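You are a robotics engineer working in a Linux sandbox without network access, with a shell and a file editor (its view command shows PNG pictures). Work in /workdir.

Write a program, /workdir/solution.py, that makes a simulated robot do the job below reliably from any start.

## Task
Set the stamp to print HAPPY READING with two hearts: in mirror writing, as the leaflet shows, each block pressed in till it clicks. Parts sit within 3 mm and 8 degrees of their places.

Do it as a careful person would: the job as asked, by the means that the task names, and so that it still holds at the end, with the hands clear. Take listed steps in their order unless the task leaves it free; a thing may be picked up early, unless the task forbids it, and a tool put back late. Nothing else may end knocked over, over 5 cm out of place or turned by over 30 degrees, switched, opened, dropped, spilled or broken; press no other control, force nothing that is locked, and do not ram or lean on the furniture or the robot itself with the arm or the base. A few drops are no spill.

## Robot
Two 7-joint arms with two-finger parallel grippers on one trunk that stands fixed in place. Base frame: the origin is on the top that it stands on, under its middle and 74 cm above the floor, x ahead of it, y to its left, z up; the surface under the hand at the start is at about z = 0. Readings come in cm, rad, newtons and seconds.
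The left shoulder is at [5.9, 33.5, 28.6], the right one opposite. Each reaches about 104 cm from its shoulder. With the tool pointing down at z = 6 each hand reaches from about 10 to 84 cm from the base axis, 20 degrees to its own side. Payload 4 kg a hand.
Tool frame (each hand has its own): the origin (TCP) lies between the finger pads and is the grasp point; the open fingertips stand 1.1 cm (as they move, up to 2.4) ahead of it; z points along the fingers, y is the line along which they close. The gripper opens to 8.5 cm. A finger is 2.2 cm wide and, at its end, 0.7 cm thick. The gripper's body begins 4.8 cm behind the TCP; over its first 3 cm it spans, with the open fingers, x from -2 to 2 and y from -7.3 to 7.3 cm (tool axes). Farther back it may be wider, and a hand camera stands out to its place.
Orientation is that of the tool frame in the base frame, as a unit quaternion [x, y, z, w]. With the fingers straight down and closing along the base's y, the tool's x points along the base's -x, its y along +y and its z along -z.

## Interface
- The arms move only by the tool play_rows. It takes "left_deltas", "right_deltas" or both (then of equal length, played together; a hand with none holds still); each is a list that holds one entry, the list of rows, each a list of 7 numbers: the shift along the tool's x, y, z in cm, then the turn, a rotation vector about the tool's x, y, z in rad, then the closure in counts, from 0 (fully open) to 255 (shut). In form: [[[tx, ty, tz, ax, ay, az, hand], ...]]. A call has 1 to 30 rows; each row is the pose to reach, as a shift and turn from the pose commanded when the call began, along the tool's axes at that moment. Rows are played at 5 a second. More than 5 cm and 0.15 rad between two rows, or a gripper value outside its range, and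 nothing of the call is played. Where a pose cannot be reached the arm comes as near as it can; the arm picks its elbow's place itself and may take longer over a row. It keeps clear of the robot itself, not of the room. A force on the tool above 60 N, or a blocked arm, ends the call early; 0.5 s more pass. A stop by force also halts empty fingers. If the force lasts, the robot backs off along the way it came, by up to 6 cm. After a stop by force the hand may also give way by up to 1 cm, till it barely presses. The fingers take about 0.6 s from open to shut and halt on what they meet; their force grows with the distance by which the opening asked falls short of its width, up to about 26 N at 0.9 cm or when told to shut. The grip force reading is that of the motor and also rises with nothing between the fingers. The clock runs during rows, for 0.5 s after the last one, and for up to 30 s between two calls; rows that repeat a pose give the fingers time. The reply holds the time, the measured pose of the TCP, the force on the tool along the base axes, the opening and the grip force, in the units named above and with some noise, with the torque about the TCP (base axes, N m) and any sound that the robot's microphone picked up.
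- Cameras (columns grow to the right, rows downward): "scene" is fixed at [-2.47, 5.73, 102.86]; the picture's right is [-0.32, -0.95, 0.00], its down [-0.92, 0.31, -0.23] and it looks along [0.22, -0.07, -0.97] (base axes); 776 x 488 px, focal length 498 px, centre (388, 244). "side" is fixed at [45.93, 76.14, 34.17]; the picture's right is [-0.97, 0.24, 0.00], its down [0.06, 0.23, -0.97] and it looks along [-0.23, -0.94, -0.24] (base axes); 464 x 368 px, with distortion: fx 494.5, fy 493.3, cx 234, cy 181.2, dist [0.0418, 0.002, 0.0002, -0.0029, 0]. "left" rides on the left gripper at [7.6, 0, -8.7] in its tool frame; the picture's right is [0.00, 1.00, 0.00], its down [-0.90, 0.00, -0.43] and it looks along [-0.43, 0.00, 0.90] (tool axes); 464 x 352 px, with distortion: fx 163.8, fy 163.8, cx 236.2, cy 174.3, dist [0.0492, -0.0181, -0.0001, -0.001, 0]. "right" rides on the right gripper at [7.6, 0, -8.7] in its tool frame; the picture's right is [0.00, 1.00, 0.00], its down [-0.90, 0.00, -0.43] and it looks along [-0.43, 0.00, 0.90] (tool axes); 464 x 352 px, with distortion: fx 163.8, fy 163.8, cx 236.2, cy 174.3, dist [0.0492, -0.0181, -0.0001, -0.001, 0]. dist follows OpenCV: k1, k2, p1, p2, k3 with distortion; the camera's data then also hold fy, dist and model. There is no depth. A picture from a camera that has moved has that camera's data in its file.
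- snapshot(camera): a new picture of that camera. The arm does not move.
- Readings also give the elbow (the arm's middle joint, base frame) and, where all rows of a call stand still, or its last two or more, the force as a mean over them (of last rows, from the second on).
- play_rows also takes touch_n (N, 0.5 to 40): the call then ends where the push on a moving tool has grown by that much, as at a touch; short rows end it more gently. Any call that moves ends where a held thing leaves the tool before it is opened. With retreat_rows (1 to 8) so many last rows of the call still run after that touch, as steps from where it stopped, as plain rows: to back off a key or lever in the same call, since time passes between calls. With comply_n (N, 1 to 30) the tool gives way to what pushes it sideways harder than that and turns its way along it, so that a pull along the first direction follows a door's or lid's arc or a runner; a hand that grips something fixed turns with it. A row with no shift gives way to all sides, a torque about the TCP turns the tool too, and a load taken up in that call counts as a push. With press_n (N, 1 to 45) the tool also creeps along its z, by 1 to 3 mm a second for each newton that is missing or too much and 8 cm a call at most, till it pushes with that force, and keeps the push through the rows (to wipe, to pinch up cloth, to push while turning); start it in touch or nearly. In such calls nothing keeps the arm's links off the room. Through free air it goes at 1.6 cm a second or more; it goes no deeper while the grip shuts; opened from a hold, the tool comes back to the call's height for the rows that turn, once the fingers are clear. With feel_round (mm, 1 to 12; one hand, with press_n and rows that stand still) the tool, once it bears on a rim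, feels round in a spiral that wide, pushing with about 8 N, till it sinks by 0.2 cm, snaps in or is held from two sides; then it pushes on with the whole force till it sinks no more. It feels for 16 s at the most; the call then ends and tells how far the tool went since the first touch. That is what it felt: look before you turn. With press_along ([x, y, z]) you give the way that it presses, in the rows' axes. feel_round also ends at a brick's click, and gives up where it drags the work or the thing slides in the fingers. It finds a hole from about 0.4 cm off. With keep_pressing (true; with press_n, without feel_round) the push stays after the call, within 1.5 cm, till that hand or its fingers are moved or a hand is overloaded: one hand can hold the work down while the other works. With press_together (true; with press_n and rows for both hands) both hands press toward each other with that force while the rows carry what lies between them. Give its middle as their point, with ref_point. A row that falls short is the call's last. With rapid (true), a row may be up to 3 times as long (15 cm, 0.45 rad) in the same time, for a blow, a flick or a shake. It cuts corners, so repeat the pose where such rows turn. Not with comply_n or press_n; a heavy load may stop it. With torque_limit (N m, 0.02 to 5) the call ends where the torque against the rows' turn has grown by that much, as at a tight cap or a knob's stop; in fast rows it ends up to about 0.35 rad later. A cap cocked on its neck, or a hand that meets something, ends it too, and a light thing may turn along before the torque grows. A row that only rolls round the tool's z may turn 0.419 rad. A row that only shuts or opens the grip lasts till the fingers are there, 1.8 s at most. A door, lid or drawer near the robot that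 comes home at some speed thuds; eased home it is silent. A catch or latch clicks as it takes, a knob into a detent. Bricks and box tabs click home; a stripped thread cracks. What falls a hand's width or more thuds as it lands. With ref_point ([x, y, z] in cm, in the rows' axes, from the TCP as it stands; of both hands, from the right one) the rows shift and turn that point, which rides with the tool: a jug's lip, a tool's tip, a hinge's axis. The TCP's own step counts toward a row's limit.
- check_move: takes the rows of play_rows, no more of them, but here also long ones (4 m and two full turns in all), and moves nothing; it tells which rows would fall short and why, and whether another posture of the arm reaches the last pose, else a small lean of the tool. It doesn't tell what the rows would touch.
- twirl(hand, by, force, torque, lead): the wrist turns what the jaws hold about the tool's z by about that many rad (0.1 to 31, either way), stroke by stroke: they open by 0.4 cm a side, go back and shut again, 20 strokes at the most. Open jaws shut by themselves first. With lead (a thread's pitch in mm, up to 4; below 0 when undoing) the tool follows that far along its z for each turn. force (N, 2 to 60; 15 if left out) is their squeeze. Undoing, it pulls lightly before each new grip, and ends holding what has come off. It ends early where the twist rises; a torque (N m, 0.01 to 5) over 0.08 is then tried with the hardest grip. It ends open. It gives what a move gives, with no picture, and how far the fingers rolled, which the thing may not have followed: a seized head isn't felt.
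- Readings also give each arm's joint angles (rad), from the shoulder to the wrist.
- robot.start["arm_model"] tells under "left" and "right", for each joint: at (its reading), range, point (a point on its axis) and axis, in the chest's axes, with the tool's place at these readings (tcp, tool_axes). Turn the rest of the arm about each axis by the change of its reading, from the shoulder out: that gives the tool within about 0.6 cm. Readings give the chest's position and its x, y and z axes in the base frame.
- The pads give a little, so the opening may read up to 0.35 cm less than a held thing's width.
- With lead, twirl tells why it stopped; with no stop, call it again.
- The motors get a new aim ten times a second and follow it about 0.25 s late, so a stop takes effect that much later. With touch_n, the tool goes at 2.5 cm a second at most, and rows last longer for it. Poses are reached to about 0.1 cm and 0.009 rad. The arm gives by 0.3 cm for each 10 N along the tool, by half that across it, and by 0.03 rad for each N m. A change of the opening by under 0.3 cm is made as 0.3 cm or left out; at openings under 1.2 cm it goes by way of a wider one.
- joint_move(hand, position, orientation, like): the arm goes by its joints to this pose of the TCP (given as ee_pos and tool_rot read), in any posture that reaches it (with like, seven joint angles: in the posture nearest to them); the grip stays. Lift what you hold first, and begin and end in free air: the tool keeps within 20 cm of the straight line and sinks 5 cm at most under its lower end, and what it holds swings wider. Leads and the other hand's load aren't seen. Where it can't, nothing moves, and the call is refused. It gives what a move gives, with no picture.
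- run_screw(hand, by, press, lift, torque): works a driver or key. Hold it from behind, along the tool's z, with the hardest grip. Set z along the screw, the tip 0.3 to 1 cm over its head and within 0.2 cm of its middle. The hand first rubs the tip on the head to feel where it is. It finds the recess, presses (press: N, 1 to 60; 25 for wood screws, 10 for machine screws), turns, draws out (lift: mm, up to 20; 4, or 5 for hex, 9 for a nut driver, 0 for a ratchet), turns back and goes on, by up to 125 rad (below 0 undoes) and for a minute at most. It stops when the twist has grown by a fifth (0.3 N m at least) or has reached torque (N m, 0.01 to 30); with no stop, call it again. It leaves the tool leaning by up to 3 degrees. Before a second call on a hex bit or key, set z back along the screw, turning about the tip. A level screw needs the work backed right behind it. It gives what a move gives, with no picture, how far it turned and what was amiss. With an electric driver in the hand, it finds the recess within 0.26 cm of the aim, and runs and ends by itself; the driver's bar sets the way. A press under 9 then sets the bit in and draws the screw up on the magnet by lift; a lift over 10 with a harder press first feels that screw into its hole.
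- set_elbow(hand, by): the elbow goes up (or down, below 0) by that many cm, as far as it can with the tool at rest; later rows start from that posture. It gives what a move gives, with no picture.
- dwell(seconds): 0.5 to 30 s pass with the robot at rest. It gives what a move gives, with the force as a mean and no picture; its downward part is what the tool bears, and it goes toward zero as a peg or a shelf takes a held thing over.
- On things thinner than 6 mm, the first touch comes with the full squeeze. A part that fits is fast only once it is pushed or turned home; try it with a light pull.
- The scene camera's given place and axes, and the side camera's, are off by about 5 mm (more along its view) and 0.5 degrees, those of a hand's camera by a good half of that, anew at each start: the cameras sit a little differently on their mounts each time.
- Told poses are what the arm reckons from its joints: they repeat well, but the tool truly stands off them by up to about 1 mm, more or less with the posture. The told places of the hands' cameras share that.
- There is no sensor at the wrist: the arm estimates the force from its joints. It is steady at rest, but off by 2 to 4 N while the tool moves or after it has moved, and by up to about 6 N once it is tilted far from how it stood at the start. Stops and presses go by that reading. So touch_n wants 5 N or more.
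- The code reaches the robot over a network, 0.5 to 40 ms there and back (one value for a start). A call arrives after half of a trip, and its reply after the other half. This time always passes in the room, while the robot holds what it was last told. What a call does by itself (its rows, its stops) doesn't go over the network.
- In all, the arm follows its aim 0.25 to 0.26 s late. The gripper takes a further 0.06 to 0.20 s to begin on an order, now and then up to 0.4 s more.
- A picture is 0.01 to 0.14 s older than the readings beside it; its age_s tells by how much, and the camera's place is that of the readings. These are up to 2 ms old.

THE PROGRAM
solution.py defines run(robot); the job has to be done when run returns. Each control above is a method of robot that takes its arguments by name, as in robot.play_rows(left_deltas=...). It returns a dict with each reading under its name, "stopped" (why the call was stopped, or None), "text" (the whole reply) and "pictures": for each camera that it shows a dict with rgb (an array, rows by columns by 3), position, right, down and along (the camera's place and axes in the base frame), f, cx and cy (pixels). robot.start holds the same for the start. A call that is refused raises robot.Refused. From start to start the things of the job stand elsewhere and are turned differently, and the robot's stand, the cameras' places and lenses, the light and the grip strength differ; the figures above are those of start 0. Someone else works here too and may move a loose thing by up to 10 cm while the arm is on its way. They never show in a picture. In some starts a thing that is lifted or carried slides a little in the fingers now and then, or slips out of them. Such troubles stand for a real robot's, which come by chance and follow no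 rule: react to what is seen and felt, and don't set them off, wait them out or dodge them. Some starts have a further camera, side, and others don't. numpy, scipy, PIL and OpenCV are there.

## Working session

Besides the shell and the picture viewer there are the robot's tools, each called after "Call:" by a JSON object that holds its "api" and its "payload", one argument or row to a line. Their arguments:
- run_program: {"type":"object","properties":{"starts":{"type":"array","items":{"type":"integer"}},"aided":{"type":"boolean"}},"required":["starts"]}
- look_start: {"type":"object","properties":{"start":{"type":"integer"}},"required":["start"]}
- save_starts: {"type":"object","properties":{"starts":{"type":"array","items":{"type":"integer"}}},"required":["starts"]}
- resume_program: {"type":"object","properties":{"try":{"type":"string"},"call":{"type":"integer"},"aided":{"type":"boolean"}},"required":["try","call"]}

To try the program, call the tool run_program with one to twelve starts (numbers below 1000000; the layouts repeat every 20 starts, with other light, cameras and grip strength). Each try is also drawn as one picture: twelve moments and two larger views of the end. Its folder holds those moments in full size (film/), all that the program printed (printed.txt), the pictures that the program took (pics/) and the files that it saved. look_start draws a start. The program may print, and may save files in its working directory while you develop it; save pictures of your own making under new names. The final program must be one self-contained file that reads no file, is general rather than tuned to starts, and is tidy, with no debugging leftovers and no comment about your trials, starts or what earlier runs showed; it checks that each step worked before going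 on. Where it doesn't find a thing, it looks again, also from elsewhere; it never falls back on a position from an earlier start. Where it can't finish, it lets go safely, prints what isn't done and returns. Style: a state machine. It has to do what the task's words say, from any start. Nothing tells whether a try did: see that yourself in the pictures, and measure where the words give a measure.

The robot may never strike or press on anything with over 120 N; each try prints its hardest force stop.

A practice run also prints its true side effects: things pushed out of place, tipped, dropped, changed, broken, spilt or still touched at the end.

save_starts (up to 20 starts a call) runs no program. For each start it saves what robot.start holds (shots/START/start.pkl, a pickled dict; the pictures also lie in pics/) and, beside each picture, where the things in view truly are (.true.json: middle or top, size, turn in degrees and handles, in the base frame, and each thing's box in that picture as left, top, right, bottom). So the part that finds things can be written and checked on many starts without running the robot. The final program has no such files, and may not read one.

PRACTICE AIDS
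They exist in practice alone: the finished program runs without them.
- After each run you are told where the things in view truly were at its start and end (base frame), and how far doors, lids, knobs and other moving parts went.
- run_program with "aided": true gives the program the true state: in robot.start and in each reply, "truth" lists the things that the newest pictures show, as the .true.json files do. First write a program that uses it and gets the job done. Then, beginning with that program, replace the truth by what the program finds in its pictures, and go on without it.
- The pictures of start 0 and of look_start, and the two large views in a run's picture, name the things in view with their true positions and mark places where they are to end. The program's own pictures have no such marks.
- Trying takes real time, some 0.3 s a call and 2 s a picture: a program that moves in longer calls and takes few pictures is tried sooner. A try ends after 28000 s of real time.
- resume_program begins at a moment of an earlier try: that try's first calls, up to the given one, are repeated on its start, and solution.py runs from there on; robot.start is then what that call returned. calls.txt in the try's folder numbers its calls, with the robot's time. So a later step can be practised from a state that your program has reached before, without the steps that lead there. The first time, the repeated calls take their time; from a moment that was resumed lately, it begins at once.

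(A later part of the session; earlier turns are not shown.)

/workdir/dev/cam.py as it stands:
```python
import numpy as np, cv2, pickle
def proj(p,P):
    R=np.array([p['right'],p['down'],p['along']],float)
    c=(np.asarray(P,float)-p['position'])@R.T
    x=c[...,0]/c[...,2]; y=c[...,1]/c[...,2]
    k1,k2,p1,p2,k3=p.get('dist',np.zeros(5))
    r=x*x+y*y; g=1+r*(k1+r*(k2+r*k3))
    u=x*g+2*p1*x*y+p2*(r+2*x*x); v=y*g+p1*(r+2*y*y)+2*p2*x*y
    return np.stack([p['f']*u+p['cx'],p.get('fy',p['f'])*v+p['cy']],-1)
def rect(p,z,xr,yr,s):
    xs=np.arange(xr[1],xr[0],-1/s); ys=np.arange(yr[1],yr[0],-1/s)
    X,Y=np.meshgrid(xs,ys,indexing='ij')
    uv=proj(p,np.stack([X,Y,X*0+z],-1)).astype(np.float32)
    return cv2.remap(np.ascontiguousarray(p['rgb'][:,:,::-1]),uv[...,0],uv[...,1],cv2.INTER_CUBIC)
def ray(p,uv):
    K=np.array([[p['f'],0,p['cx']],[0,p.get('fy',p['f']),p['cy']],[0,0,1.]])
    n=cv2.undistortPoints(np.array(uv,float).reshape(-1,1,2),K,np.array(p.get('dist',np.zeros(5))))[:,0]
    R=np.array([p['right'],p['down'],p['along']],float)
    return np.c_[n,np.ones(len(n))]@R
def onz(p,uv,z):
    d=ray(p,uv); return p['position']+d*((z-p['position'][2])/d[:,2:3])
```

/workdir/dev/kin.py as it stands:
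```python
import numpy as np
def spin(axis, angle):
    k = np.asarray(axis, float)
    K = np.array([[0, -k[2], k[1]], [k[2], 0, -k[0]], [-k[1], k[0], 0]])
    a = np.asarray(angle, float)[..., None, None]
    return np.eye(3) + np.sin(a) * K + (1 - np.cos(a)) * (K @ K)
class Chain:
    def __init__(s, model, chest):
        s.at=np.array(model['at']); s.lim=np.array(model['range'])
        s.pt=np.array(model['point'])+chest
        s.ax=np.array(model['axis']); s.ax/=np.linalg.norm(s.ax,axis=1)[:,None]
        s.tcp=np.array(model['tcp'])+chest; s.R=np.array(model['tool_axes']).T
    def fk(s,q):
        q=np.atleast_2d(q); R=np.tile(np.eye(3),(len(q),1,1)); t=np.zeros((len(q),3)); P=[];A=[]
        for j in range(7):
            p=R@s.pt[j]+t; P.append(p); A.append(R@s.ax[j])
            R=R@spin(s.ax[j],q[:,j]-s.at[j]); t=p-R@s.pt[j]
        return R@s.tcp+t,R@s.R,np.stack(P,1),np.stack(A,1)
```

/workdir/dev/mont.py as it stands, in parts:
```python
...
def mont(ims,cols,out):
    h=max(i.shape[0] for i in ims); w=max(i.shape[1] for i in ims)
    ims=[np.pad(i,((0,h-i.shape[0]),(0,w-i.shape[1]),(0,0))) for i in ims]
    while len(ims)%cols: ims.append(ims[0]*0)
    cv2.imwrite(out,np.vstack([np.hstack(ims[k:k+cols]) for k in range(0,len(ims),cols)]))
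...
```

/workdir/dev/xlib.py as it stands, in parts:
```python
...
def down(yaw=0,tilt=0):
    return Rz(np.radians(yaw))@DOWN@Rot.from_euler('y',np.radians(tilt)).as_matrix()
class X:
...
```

View /workdir/dev/a.png

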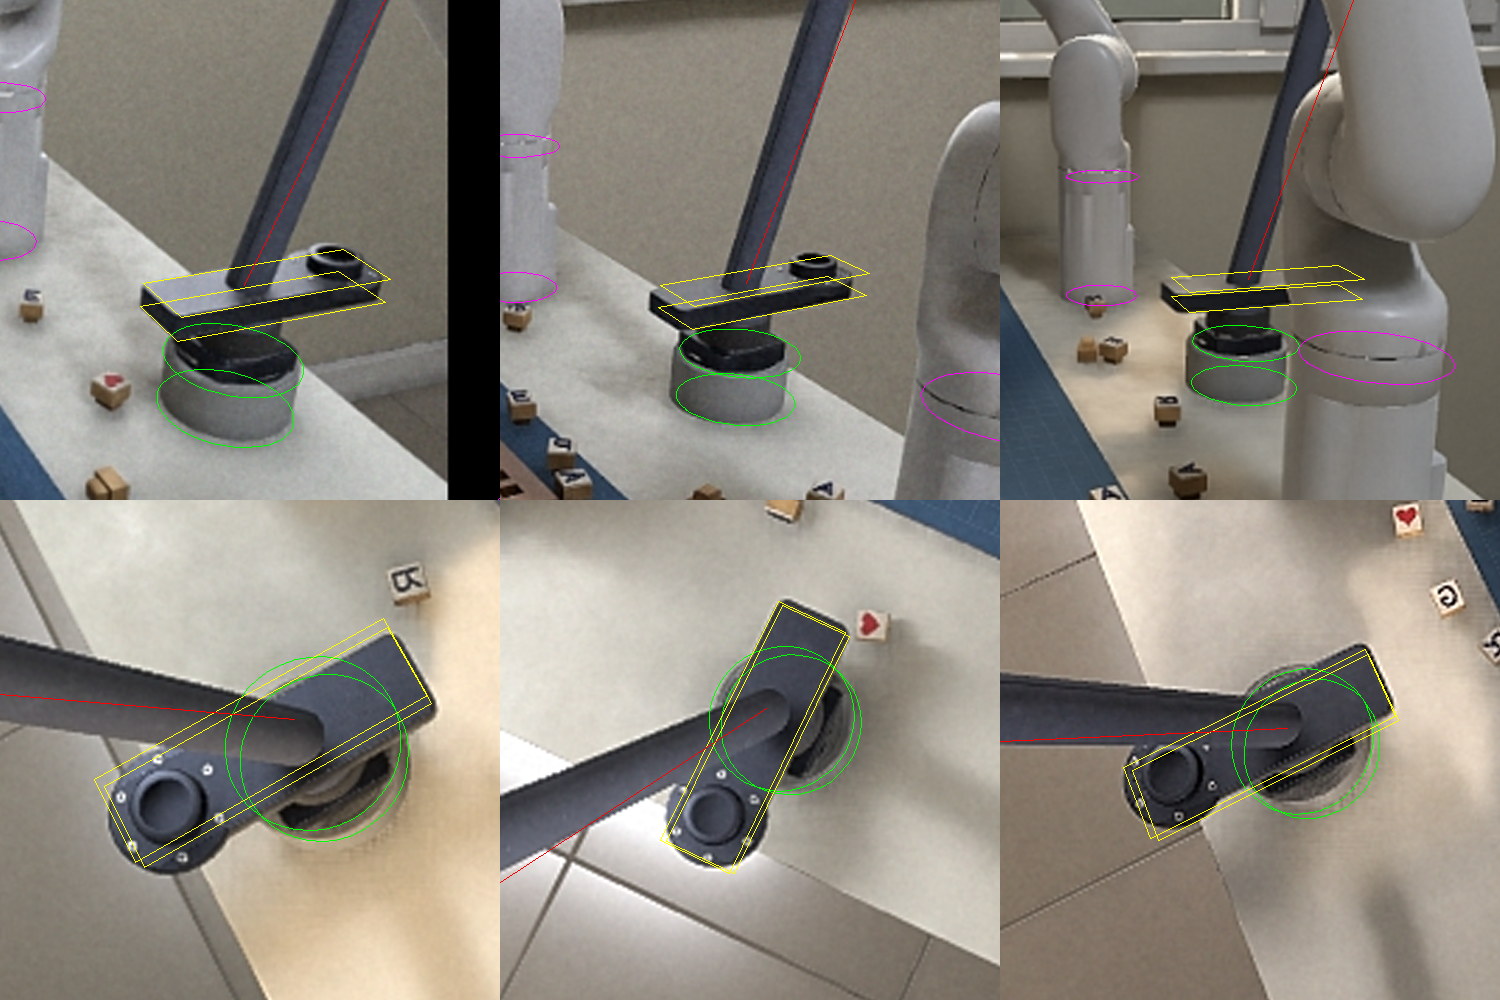

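```bash
cd /workdir; cat >> dev/kin.py <<'EOF'
    def ik(s,p,R,twist):
        p=np.atleast_2d(p); R=R.reshape(-1,3,3); n=len(p)
        w=p-31*R[:,:,2]-s.pt[1]
        d=np.clip(np.linalg.norm(w,axis=1),20,73)
        q=np.zeros((n,7)); up=s.fk(np.zeros(7))[3][0]
        q[:,0]=np.arctan2(w[:,1],w[:,0])*np.sign(up[0,2])
        q[:,3]=np.pi-np.arccos((42.08**2+31.43**2-d*d)/(2*42.08*31.43))
        q[:,1]=np.arctan2(np.hypot(w[:,0],w[:,1]),w[:,2])-np.arcsin(31.43*np.sin(q[:,3])/d)
        out=(R[:,:2,2]*w[:,:2]).sum(1)/np.hypot(w[:,0],w[:,1])
        q[:,5]=np.pi-np.arctan2(out,-R[:,2,2])-q[:,1]-q[:,3]
        free=[0,1,3,4,5]
        for it in range(16):
            q[:,2]=twist*min(1,it/4)
            t,T,P,A=s.fk(q); z=T[:,:,2]
            e=np.c_[p-t,30*(R[:,:,2]-z)]
            J=np.concatenate([np.cross(A,t[:,None]-P),30*np.cross(A,z[:,None])],2)[:,free]
            dq=np.linalg.solve(J@J.transpose(0,2,1)+2*np.eye(5),J@e[...,None])[...,0]
            q[:,free]+=dq*np.minimum(1,.5/(np.abs(dq).max(1,keepdims=True)+1e-9))
        t,T,P,A=s.fk(q)
        q[:,6]=np.arctan2((np.cross(T[:,:,0],R[:,:,0])*A[:,6]).sum(1),(T[:,:,0]*R[:,:,0]).sum(1))
        return q,np.linalg.norm(np.c_[p-t,30*(R[:,:,2]-T[:,:,2])],axis=1)
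EOF
cat > solution.py <<'EOF'
import sys; sys.path.insert(0,'/workdir/dev')
from xlib import *
from kin import *
def extra(r): return [l for l in r['text'].split('\n') if not l.startswith(('left','right_','right joints','chest','clock'))]
def run(robot):
    x=X(robot)
    C={h:Chain(robot.start['arm_model'][h],np.array(robot.start['chest position'])) for h in ('left','right')}
    def jm(h,p,R,tw=0):
        q,e=C[h].ik(np.array(p,float),R,tw); t=time.time(); c0=x.last['clock']; q0=np.array(x.last[h+'_joint angles'])
        try:
            x.last=robot.joint_move(hand=h,position=list(map(float,p)),orientation=list(map(float,Rot.from_matrix(R).as_quat())),like=list(map(float,q[0])))
        except robot.Refused as ex:
            print('=> refused',p,np.round(q[0],2),ex); return
        x.cmd[h]=(np.array(p,float),R)
        print('=> jm',p,np.round(q[0],2),'got',x.last[h+'_joint angles'],x.last[h+'_ee_pos'],'dq %.2f'%np.abs(q0-q[0]).max(),'sim %.1f wall %.1f'%(x.last['clock']-c0,time.time()-t),extra(x.last))
    def go(h,p,R=None):
        c0=x.last['clock']; x.go(h,p,R,step=4.8); print('=> go',p,x.last[h+'_joint angles'],x.last[h+'_elbow'],x.last[h+'_ee_pos'],'sim %.1f'%(x.last['clock']-c0),extra(x.last))
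    jm('left',[33,45,40],down())
    jm('right',[33,-10,15],down())
    go('right',[33,-10,10]); go('right',[33,-10,15]); go('right',[33,10,15]); go('right',[33,-20,15],down(-90)); go('right',[33,0,15],down(-179))
    jm('right',[33,0,15],down(90))
    jm('right',[33,0,15],down(-90))
    jm('right',[30,-10,12],down(-90),0.5)
    go('right',[30,-10,8])
    jm('right',[13.5,-20.7,12],down(-58,25))
    jm('right',[13.5,-20.7,12],down(58,-25))
    jm('right',[13.5,-20.7,12],down(122,25))
    jm('right',[30,0,12],down(0,-45))
    jm('right',[30,0,12],down(0,45))
    go('right',[30,0,8]);
    jm('right',[15,20,12],down(-90))
EOF
```

```text
(no output)
```

Call:
{"api": "run_program", "payload": {
  "starts": [3]
}}

```text
start 3: the program ran to its end; ended at 87 s after 18 calls; force stops 0; side effects: none; picture: runs/007_start3/film.png
truly, at the start (base frame, cm): stamp mount middle [29.5, 4.5, 2.1], turned -90.0 degrees; stamp block middle [42.1, -16.2, 2.1], turned -51.0 degrees; stamp block middle [43.8, 9.0, 2.1], turned -147.0 degrees; stamp block middle [20.2, 17.3, 2.1], turned -154.0 degrees; stamp block middle [39.4, 26.0, 2.1], turned 132.0 degrees; stamp block middle [24.0, -25.1, 2.1], turned 0.0 degrees; stamp block middle [35.6, -9.6, 2.1], turned -118.0 degrees; stamp block middle [15.9, 11.8, 1.1], turned -174.0 degrees; stamp block middle [28.5, 33.4, 2.1], turned 74.0 degrees; stamp block middle [25.5, -16.8, 2.1], turned 115.0 degrees; stamp block middle [17.8, 40.0, 2.1], turned 60.0 degrees; stamp block middle [43.5, 21.6, 2.1], turned -102.0 degrees; stamp block middle [38.5, 3.5, 2.1], turned -83.0 degrees; stamp block middle [13.5, -20.7, 1.3], turned 174.0 degrees; stamp block middle [14.6, -1.4, 1.3], turned 33.0 degrees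; greeting stamp leaflet middle [62.8, 0.6, 13.3], turned -90.0 degrees
truly, at the end (base frame, cm): stamp mount middle [29.5, 4.5, 2.1], turned -90.0 degrees; stamp block middle [42.1, -16.2, 2.1], turned -51.0 degrees; stamp block middle [43.8, 9.0, 2.1], turned -147.0 degrees; stamp block middle [20.2, 17.3, 2.1], turned -154.0 degrees; stamp block middle [39.4, 26.0, 2.1], turned 132.0 degrees; stamp block middle [24.0, -25.1, 2.1], turned 0.0 degrees; stamp block middle [35.6, -9.6, 2.1], turned -118.0 degrees; stamp block middle [15.9, 11.8, 1.1], turned -174.0 degrees; stamp block middle [28.5, 33.4, 2.1], turned 74.0 degrees; stamp block middle [25.5, -16.8, 2.1], turned 115.0 degrees; stamp block middle [17.8, 40.0, 2.1], turned 60.0 degrees; stamp block middle [43.5, 21.6, 2.1], turned -102.0 degrees; stamp block middle [38.5, 3.5, 2.1], turned -83.0 degrees; stamp block middle [13.5, -20.7, 1.3], turned 174.0 degrees; stamp block middle [14.6, -1.4, 1.3], turned 33.0 degrees; project board middle [34.0, 4.5, 0.4], turned -90.0 degrees
2, 1.527, 0.035, 0.997, 2.105] [20.12, -13.2, 62.91] [32.93, 10.02, 14.97] sim 1.9 []
go right [ 33. -20.  15.] err [-0.04  0.    0.03] [ 0.0042 -0.0014 -0.0057] stop None F [0.9, 0.3, -1.3] w 8.5 0.1 clk 26.9 wall 2.3 []
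=> go [33, -20, 15] [0.754, 0.22, 0.372, 2.215, -0.126, 0.719, 1.269] [13.3, -27.0, 69.6] [32.96, -20.0, 15.03] sim 3.1 []
go right [33.  0. 15.] err [ 0.    0.06 -0.02] [ 0.002   0.     -0.0015] stop None F [-0.6, 0.0, -1.8] w 8.5 0.0 clk 30.1 wall 2.4 []
=> go [33, 0, 15] [1.356, 0.52, 0.684, 1.833, -0.403, 0.932, -0.475] [11.2, -12.39, 64.89] [33.0, 0.06, 14.98] sim 3.2 []
=> jm [33, 0, 15] [ 0.88  0.46  0.    1.82 -0.    0.87 -2.45] got [0.897, 0.459, 0.024, 1.817, -0.017, 0.866, -2.433] [33.02, -0.01, 14.99] dq 1.98 sim 6.4 wall 4.9 []
=> jm [33, 0, 15] [ 0.88  0.46  0.    1.82 -0.    0.87  0.69] got [0.857, 0.463, -0.038, 1.812, 0.024, 0.867, 0.667] [33.02, 0.03, 15.0] dq 3.12 sim 9.6 wall 7.1 []
=> jm [30, -10, 12] [ 1.15  0.37  0.5   2.16 -0.28  0.67  1.12] got [1.105, 0.363, 0.442, 2.162, -0.251, 0.661, 1.084] [30.03, -9.96, 11.96] dq 0.54 sim 1.9 wall 1.7 []
go right [ 30. -10.   8.] err [ 0.01 -0.02 -0.02] [0.     0.     0.0028] stop None F [0.2, 0.5, -0.9] w 8.5 0.0 clk 49.0 wall 0.7 []
=> go [30, -10, 8] [1.042, 0.459, 0.372, 2.204, -0.325, 0.529, 1.148] [15.99, -16.98, 66.18] [30.01, -10.02, 7.98] sim 1.0 []
=> refused [13.5, -20.7, 12] [ 0.07  0.14  0.    2.73 -0.71  0.61  2.71] it found no way there; nothing moved
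=> refused [13.5, -20.7, 12] [ 1.   -0.22  0.    3.02  0.07 -0.09  3.08] it found no way there; nothing moved
=> jm [13.5, -20.7, 12] [ 1.54  0.27  0.    2.48  0.34  0.79 -2.84] got [1.55, 0.276, 0.016, 2.471, 0.328, 0.792, -2.822] [13.47, -20.68, 11.96] dq 3.99 sim 12.2 wall 9.0 []
=> jm [30, 0, 12] [1.5  0.58 0.   2.24 1.32 0.81 0.45] got [1.491, 0.581, -0.014, 2.238, 1.326, 0.817, 0.443] [29.99, 0.01, 11.96] dq 3.27 sim 10.2 wall 7.9 []
=> jm [30, 0, 12] [ 0.62  0.9   0.    1.4  -0.42  1.53  2.69] got [0.588, 0.904, -0.061, 1.391, -0.389, 1.52, 2.653] [30.04, 0.04, 11.99] dq 2.25 sim 7.0 wall 5.6 []
go right [30.  0.  8.] err [0.02 0.03 0.01] [ 0.0018  0.0005 -0.0008] stop None F [-2.1, 3.8, -0.3] w 8.5 0.1 clk 79.4 wall 0.9 []
=> go [30, 0, 8] [0.579, 0.97, -0.073, 1.405, -0.382, 1.443, 2.683] [35.3, -14.4, 52.38] [30.02, 0.03, 8.01] sim 1.0 []
=> jm [15, 20, 12] [ 1.4   0.71  0.    1.44 -0.    0.98  0.17] got [1.391, 0.714, -0.009, 1.447, 0.002, 0.979, 0.175] [15.07, 20.0, 12.01] dq 2.51 sim 8.0 wall 6.1 []
```

```bash
cd /workdir; d=$(ls -d runs/*|tail -1); grep '=>' $d/printed.txt | cut -c1-400 | head -14
```

```text
=> jm [33, 45, 40] [-0.42 -0.04  0.    1.61  0.    1.58 -2.72] got [-0.398, -0.042, 0.024, 1.604, 0.0, 1.583, -2.714] [33.07, 45.05, 39.96] dq 5.41 sim 16.3 wall 10.6 []
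=> jm [33, -10, 15] [ 0.7   0.33  0.    2.04 -0.    0.77  2.44] got [0.667, 0.325, -0.044, 2.044, 0.017, 0.768, 2.423] [32.97, -10.0, 15.01] dq 1.10 sim 3.4 wall 2.5 []
=> go [33, -10, 10] [0.663, 0.431, -0.051, 2.107, 0.035, 0.602, 2.405] [20.2, -22.6, 66.82] [32.95, -9.99, 10.01] sim 1.1 []
=> go [33, -10, 15] [0.646, 0.326, -0.07, 2.04, 0.03, 0.773, 2.407] [17.08, -25.3, 68.4] [32.99, -9.97, 15.06] sim 1.1 []
=> go [33, 10, 15] [0.976, 0.616, -0.052, 1.527, 0.035, 0.997, 2.105] [20.12, -13.2, 62.91] [32.93, 10.02, 14.97] sim 1.9 []
=> go [33, -20, 15] [0.754, 0.22, 0.372, 2.215, -0.126, 0.719, 1.269] [13.3, -27.0, 69.6] [32.96, -20.0, 15.03] sim 3.1 []
=> go [33, 0, 15] [1.356, 0.52, 0.684, 1.833, -0.403, 0.932, -0.475] [11.2, -12.39, 64.89] [33.0, 0.06, 14.98] sim 3.2 []
=> jm [33, 0, 15] [ 0.88  0.46  0.    1.82 -0.    0.87 -2.45] got [0.897, 0.459, 0.024, 1.817, -0.017, 0.866, -2.433] [33.02, -0.01, 14.99] dq 1.98 sim 6.4 wall 4.9 []
=> jm [33, 0, 15] [ 0.88  0.46  0.    1.82 -0.    0.87  0.69] got [0.857, 0.463, -0.038, 1.812, 0.024, 0.867, 0.667] [33.02, 0.03, 15.0] dq 3.12 sim 9.6 wall 7.1 []
=> jm [30, -10, 12] [ 1.15  0.37  0.5   2.16 -0.28  0.67  1.12] got [1.105, 0.363, 0.442, 2.162, -0.251, 0.661, 1.084] [30.03, -9.96, 11.96] dq 0.54 sim 1.9 wall 1.7 []
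=> go [30, -10, 8] [1.042, 0.459, 0.372, 2.204, -0.325, 0.529, 1.148] [15.99, -16.98, 66.18] [30.01, -10.02, 7.98] sim 1.0 []
=> refused [13.5, -20.7, 12] [ 0.07  0.14  0.    2.73 -0.71  0.61  2.71] it found no way there; nothing moved
=> refused [13.5, -20.7, 12] [ 1.   -0.22  0.    3.02  0.07 -0.09  3.08] it found no way there; nothing moved
=> jm [13.5, -20.7, 12] [ 1.54  0.27  0.    2.48  0.34  0.79 -2.84] got [1.55, 0.276, 0.016, 2.471, 0.328, 0.792, -2.822] [13.47, -20.68, 11.96] dq 3.99 sim 12.2 wall 9.0 []
```

```bash
cd /workdir; cat > dev/t_grip.py <<'EOF'
import sys; sys.path.insert(0,'dev')
from cam import *; from mont import mont
import itertools
from scipy.spatial.transform import Rotation as Rot
def tip(w): return np.sqrt(5.75**2-(w/2-0.55)**2)-3.32
def boxes(w):
    t=tip(w); h=w/2; out=[]
    for s in (1,-1):
        for x,y0,y1,z0,z1 in ((1.1,h,h+.75,t-3.8,t),(1.35,h+.3,h+1.5,t-4.2,t-1.9),(1.35,h,h+2.9,t-5.8,t-3.6),(2.0,max(0,h-2.6),h+1.4,-7.5,t-4.2),(1.4,h,min(h+4,6.9),-9,t-5.4)):
            out.append((-x,x,*sorted((s*y0,s*y1)),z0,z1))
    out+=[(-3.8,3.8,-4.2,4.2,-15,-7.2),(5.5,9.8,-2,2,-12.3,-7.8),(-4.6,8,-4.6,4.6,-18.5,-14.5)]
    return out
def draw(p,T,w,z,c,W,H,skip=99):
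    M=np.array([[z,0,W/2-z*c[0]],[0,z,H/2-z*c[1]]])
    im=cv2.warpAffine(np.ascontiguousarray(p['rgb'][:,:,::-1]),M,(W,H),flags=cv2.INTER_CUBIC)
    im=np.uint8(255*(im/255.)**.6)
    for k,b in enumerate(boxes(w)[:skip]):
        C=np.array(list(itertools.product(b[:2],b[2:4],b[4:])))@T[:3,:3].T+T[:3,3]
        for i,j in itertools.combinations(range(8),2):
            if i^j in (1,2,4):
                P=C[i]+(C[j]-C[i])*np.linspace(0,1,6)[:,None]
                if ((P-p['position'])@p['along']).min()<.8: continue
                cv2.polylines(im,[np.int32(proj(p,P)@M[:,:2].T+M[:,2])],False,[(0,255,0),(0,255,255),(255,0,255),(255,255,0),(0,0,255)][k%5],1)
    return im
def pose(p,R): T=np.eye(4); T[:3,:3]=R; T[:3,3]=p; return T
def tool(p):
    Rc=np.array([p['right'],p['down'],p['along']]).T
    a=np.radians(25.5); C=np.array([[0,1,0],[-np.cos(a),0,-np.sin(a)],[-np.sin(a),0,np.cos(a)]]).T
    R=Rc@C.T; return pose(p['position']-R@[7.6,0,-8.7],R)
S=pickle.load(open('runs/004_start3/shots.pkl','rb')); S0=pickle.load(open('runs/003_start3/shots.pkl','rb'))
ims=[]
for s,w in ((S0[0],8.5),(S[0],3.55),(S[3],2.11)):
    p=s['pictures']['right']; ims.append(draw(p,tool(p),w,1.15,(232,200),520,400,11))
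p=S[5]['pictures']['side']; T=tool(S[4]['pictures']['right']); ims.append(draw(p,T,2.11,2.4,proj(p,T[:3,3]+[0,0,7]),520,500))
s=pickle.load(open('shots/9/start.pkl','rb')); p=s['pictures']['side']; T=tool(s['pictures']['left']); ims.append(draw(p,T,8.5,2,proj(p,T[:3,3]+[0,0,7]),520,500))
s=pickle.load(open('shots/7/start.pkl','rb')); p=s['pictures']['side']; T=tool(s['pictures']['left']); ims.append(draw(p,T,8.5,3,proj(p,T[:3,3]+[0,0,5]),520,500))
mont(ims,3,'dev/a.png')
EOF
python3 dev/t_grip.py
```

```text
(no output)
```

View /workdir/dev/a.png

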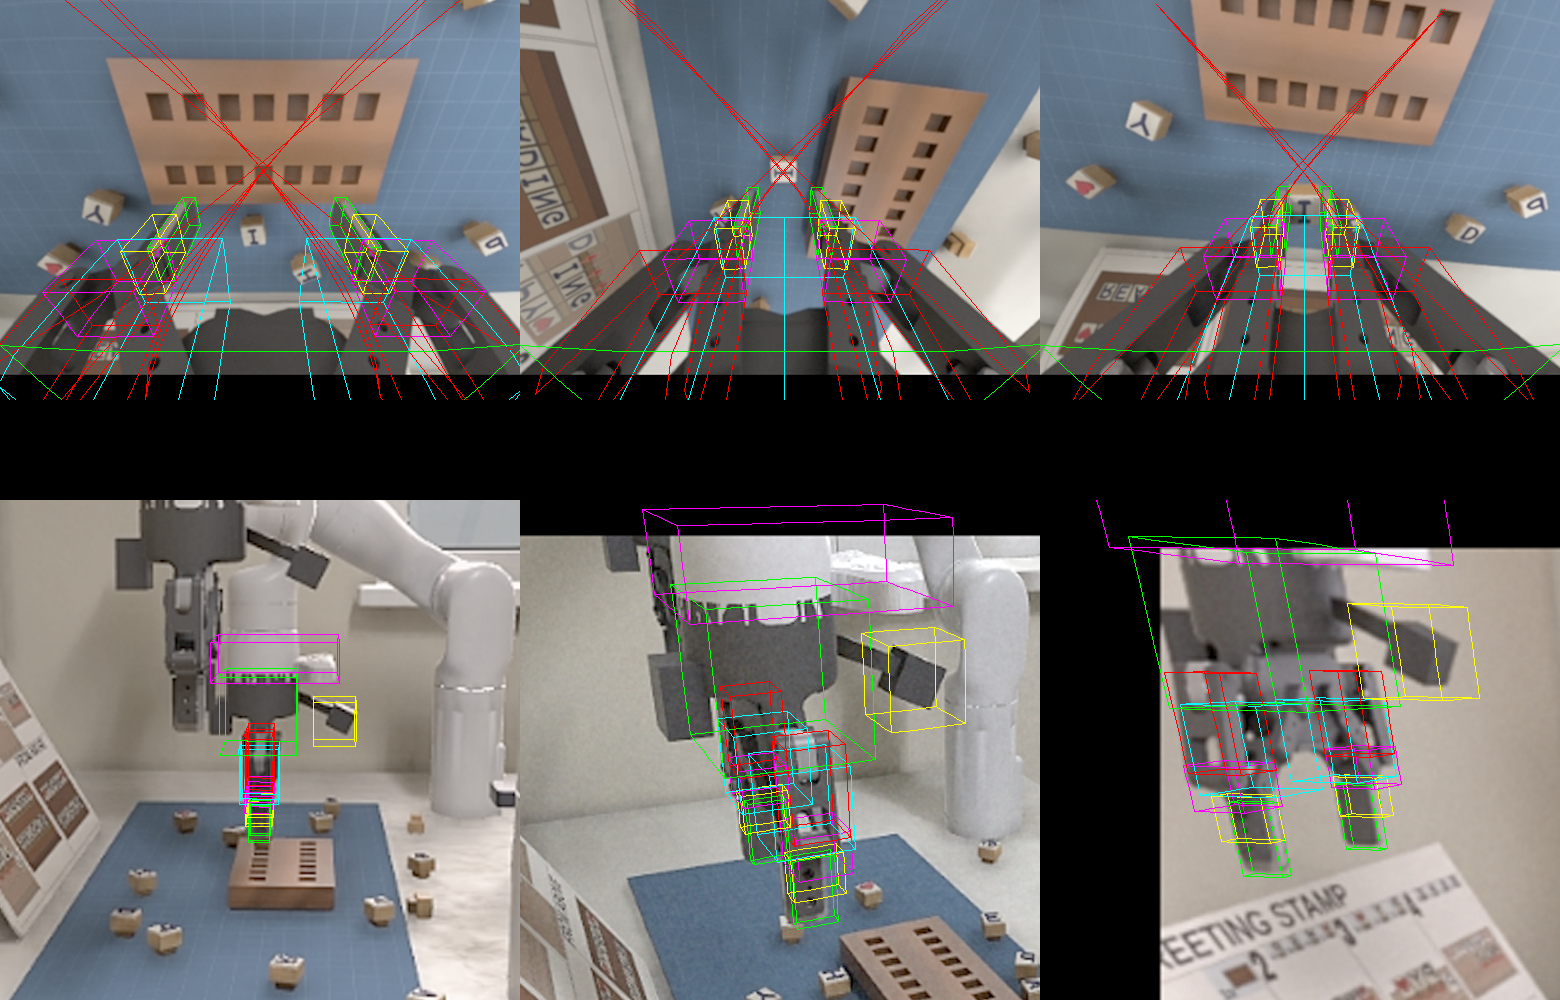

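```bash
cd /workdir; python3 - <<'EOF'
import sys; sys.path.insert(0,'dev')
from kin import *; import pickle
from xlib import down,Rot
np.set_printoptions(precision=3,suppress=True,linewidth=150)
s=pickle.load(open('shots/3/start.pkl','rb'))
c=Chain(s['arm_model']['right'],np.array(s['chest position']))
def follow(q,p1,R1,W=np.ones(7)):
    q=np.array(q); p0,R0,_,_=c.fk(q); p0=p0[0];R0=R0[0]; w=Rot.from_matrix(R0.T@R1).as_rotvec()
    for k in np.linspace(0,1,30):
        p=p0+(np.array(p1)-p0)*k; R=R0@Rot.from_rotvec(w*k).as_matrix()
        for _ in range(2):
            t,T,P,A=[a[0] for a in c.fk(q)]
            e=np.r_[p-t,30*Rot.from_matrix(R@T.T).as_rotvec()]
            J=np.c_[np.cross(A,t-P),30*A].T*W
            q=q+W*(J.T@np.linalg.solve(J@J.T+.01*np.eye(6),e))
    return q
for q,p,R,g in (([0.646,0.326,-0.07,2.04,0.03,0.773,2.407],[33,10,15],down(),[0.976,0.616,-0.052,1.527,0.035,0.997,2.105]),
 ([0.976,0.616,-0.052,1.527,0.035,0.997,2.105],[33,-20,15],down(-90),[0.754,0.22,0.372,2.215,-0.126,0.719,1.269]),
 ([0.754,0.22,0.372,2.215,-0.126,0.719,1.269],[33,0,15],down(-179),[1.356,0.52,0.684,1.833,-0.403,0.932,-0.475]),
 ([1.105,0.363,0.442,2.162,-0.251,0.661,1.084],[30,-10,8],down(-90),[1.042,0.459,0.372,2.204,-0.325,0.529,1.148]),
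 ([-0.396,0.316,-0.956,1.721,0.271,1.246,2.517],[38.5,3.5,10],down(97),[0.178,1.232,-1.496,1.621,1.232,1.484,3.061])):
    print(follow(q,p,R),'\n',np.array(g),'\n')
EOF
```

```text
[ 0.96   0.619 -0.077  1.524  0.053  1.     2.09 ] 
 [ 0.976  0.616 -0.052  1.527  0.035  0.997  2.105] 

[ 0.79   0.227  0.411  2.213 -0.136  0.724  1.284] 
 [ 0.754  0.22   0.372  2.215 -0.126  0.719  1.269] 

[ 1.332  0.511  0.646  1.833 -0.378  0.923 -0.497] 
 [ 1.356  0.52   0.684  1.833 -0.403  0.932 -0.475] 

[ 1.049  0.46   0.38   2.207 -0.333  0.528  1.156] 
 [ 1.042  0.459  0.372  2.204 -0.325  0.529  1.148] 

[ 0.264  0.934 -1.053  1.629  0.886  1.125  3.277] 
 [ 0.178  1.232 -1.496  1.621  1.232  1.484  3.061] 
```

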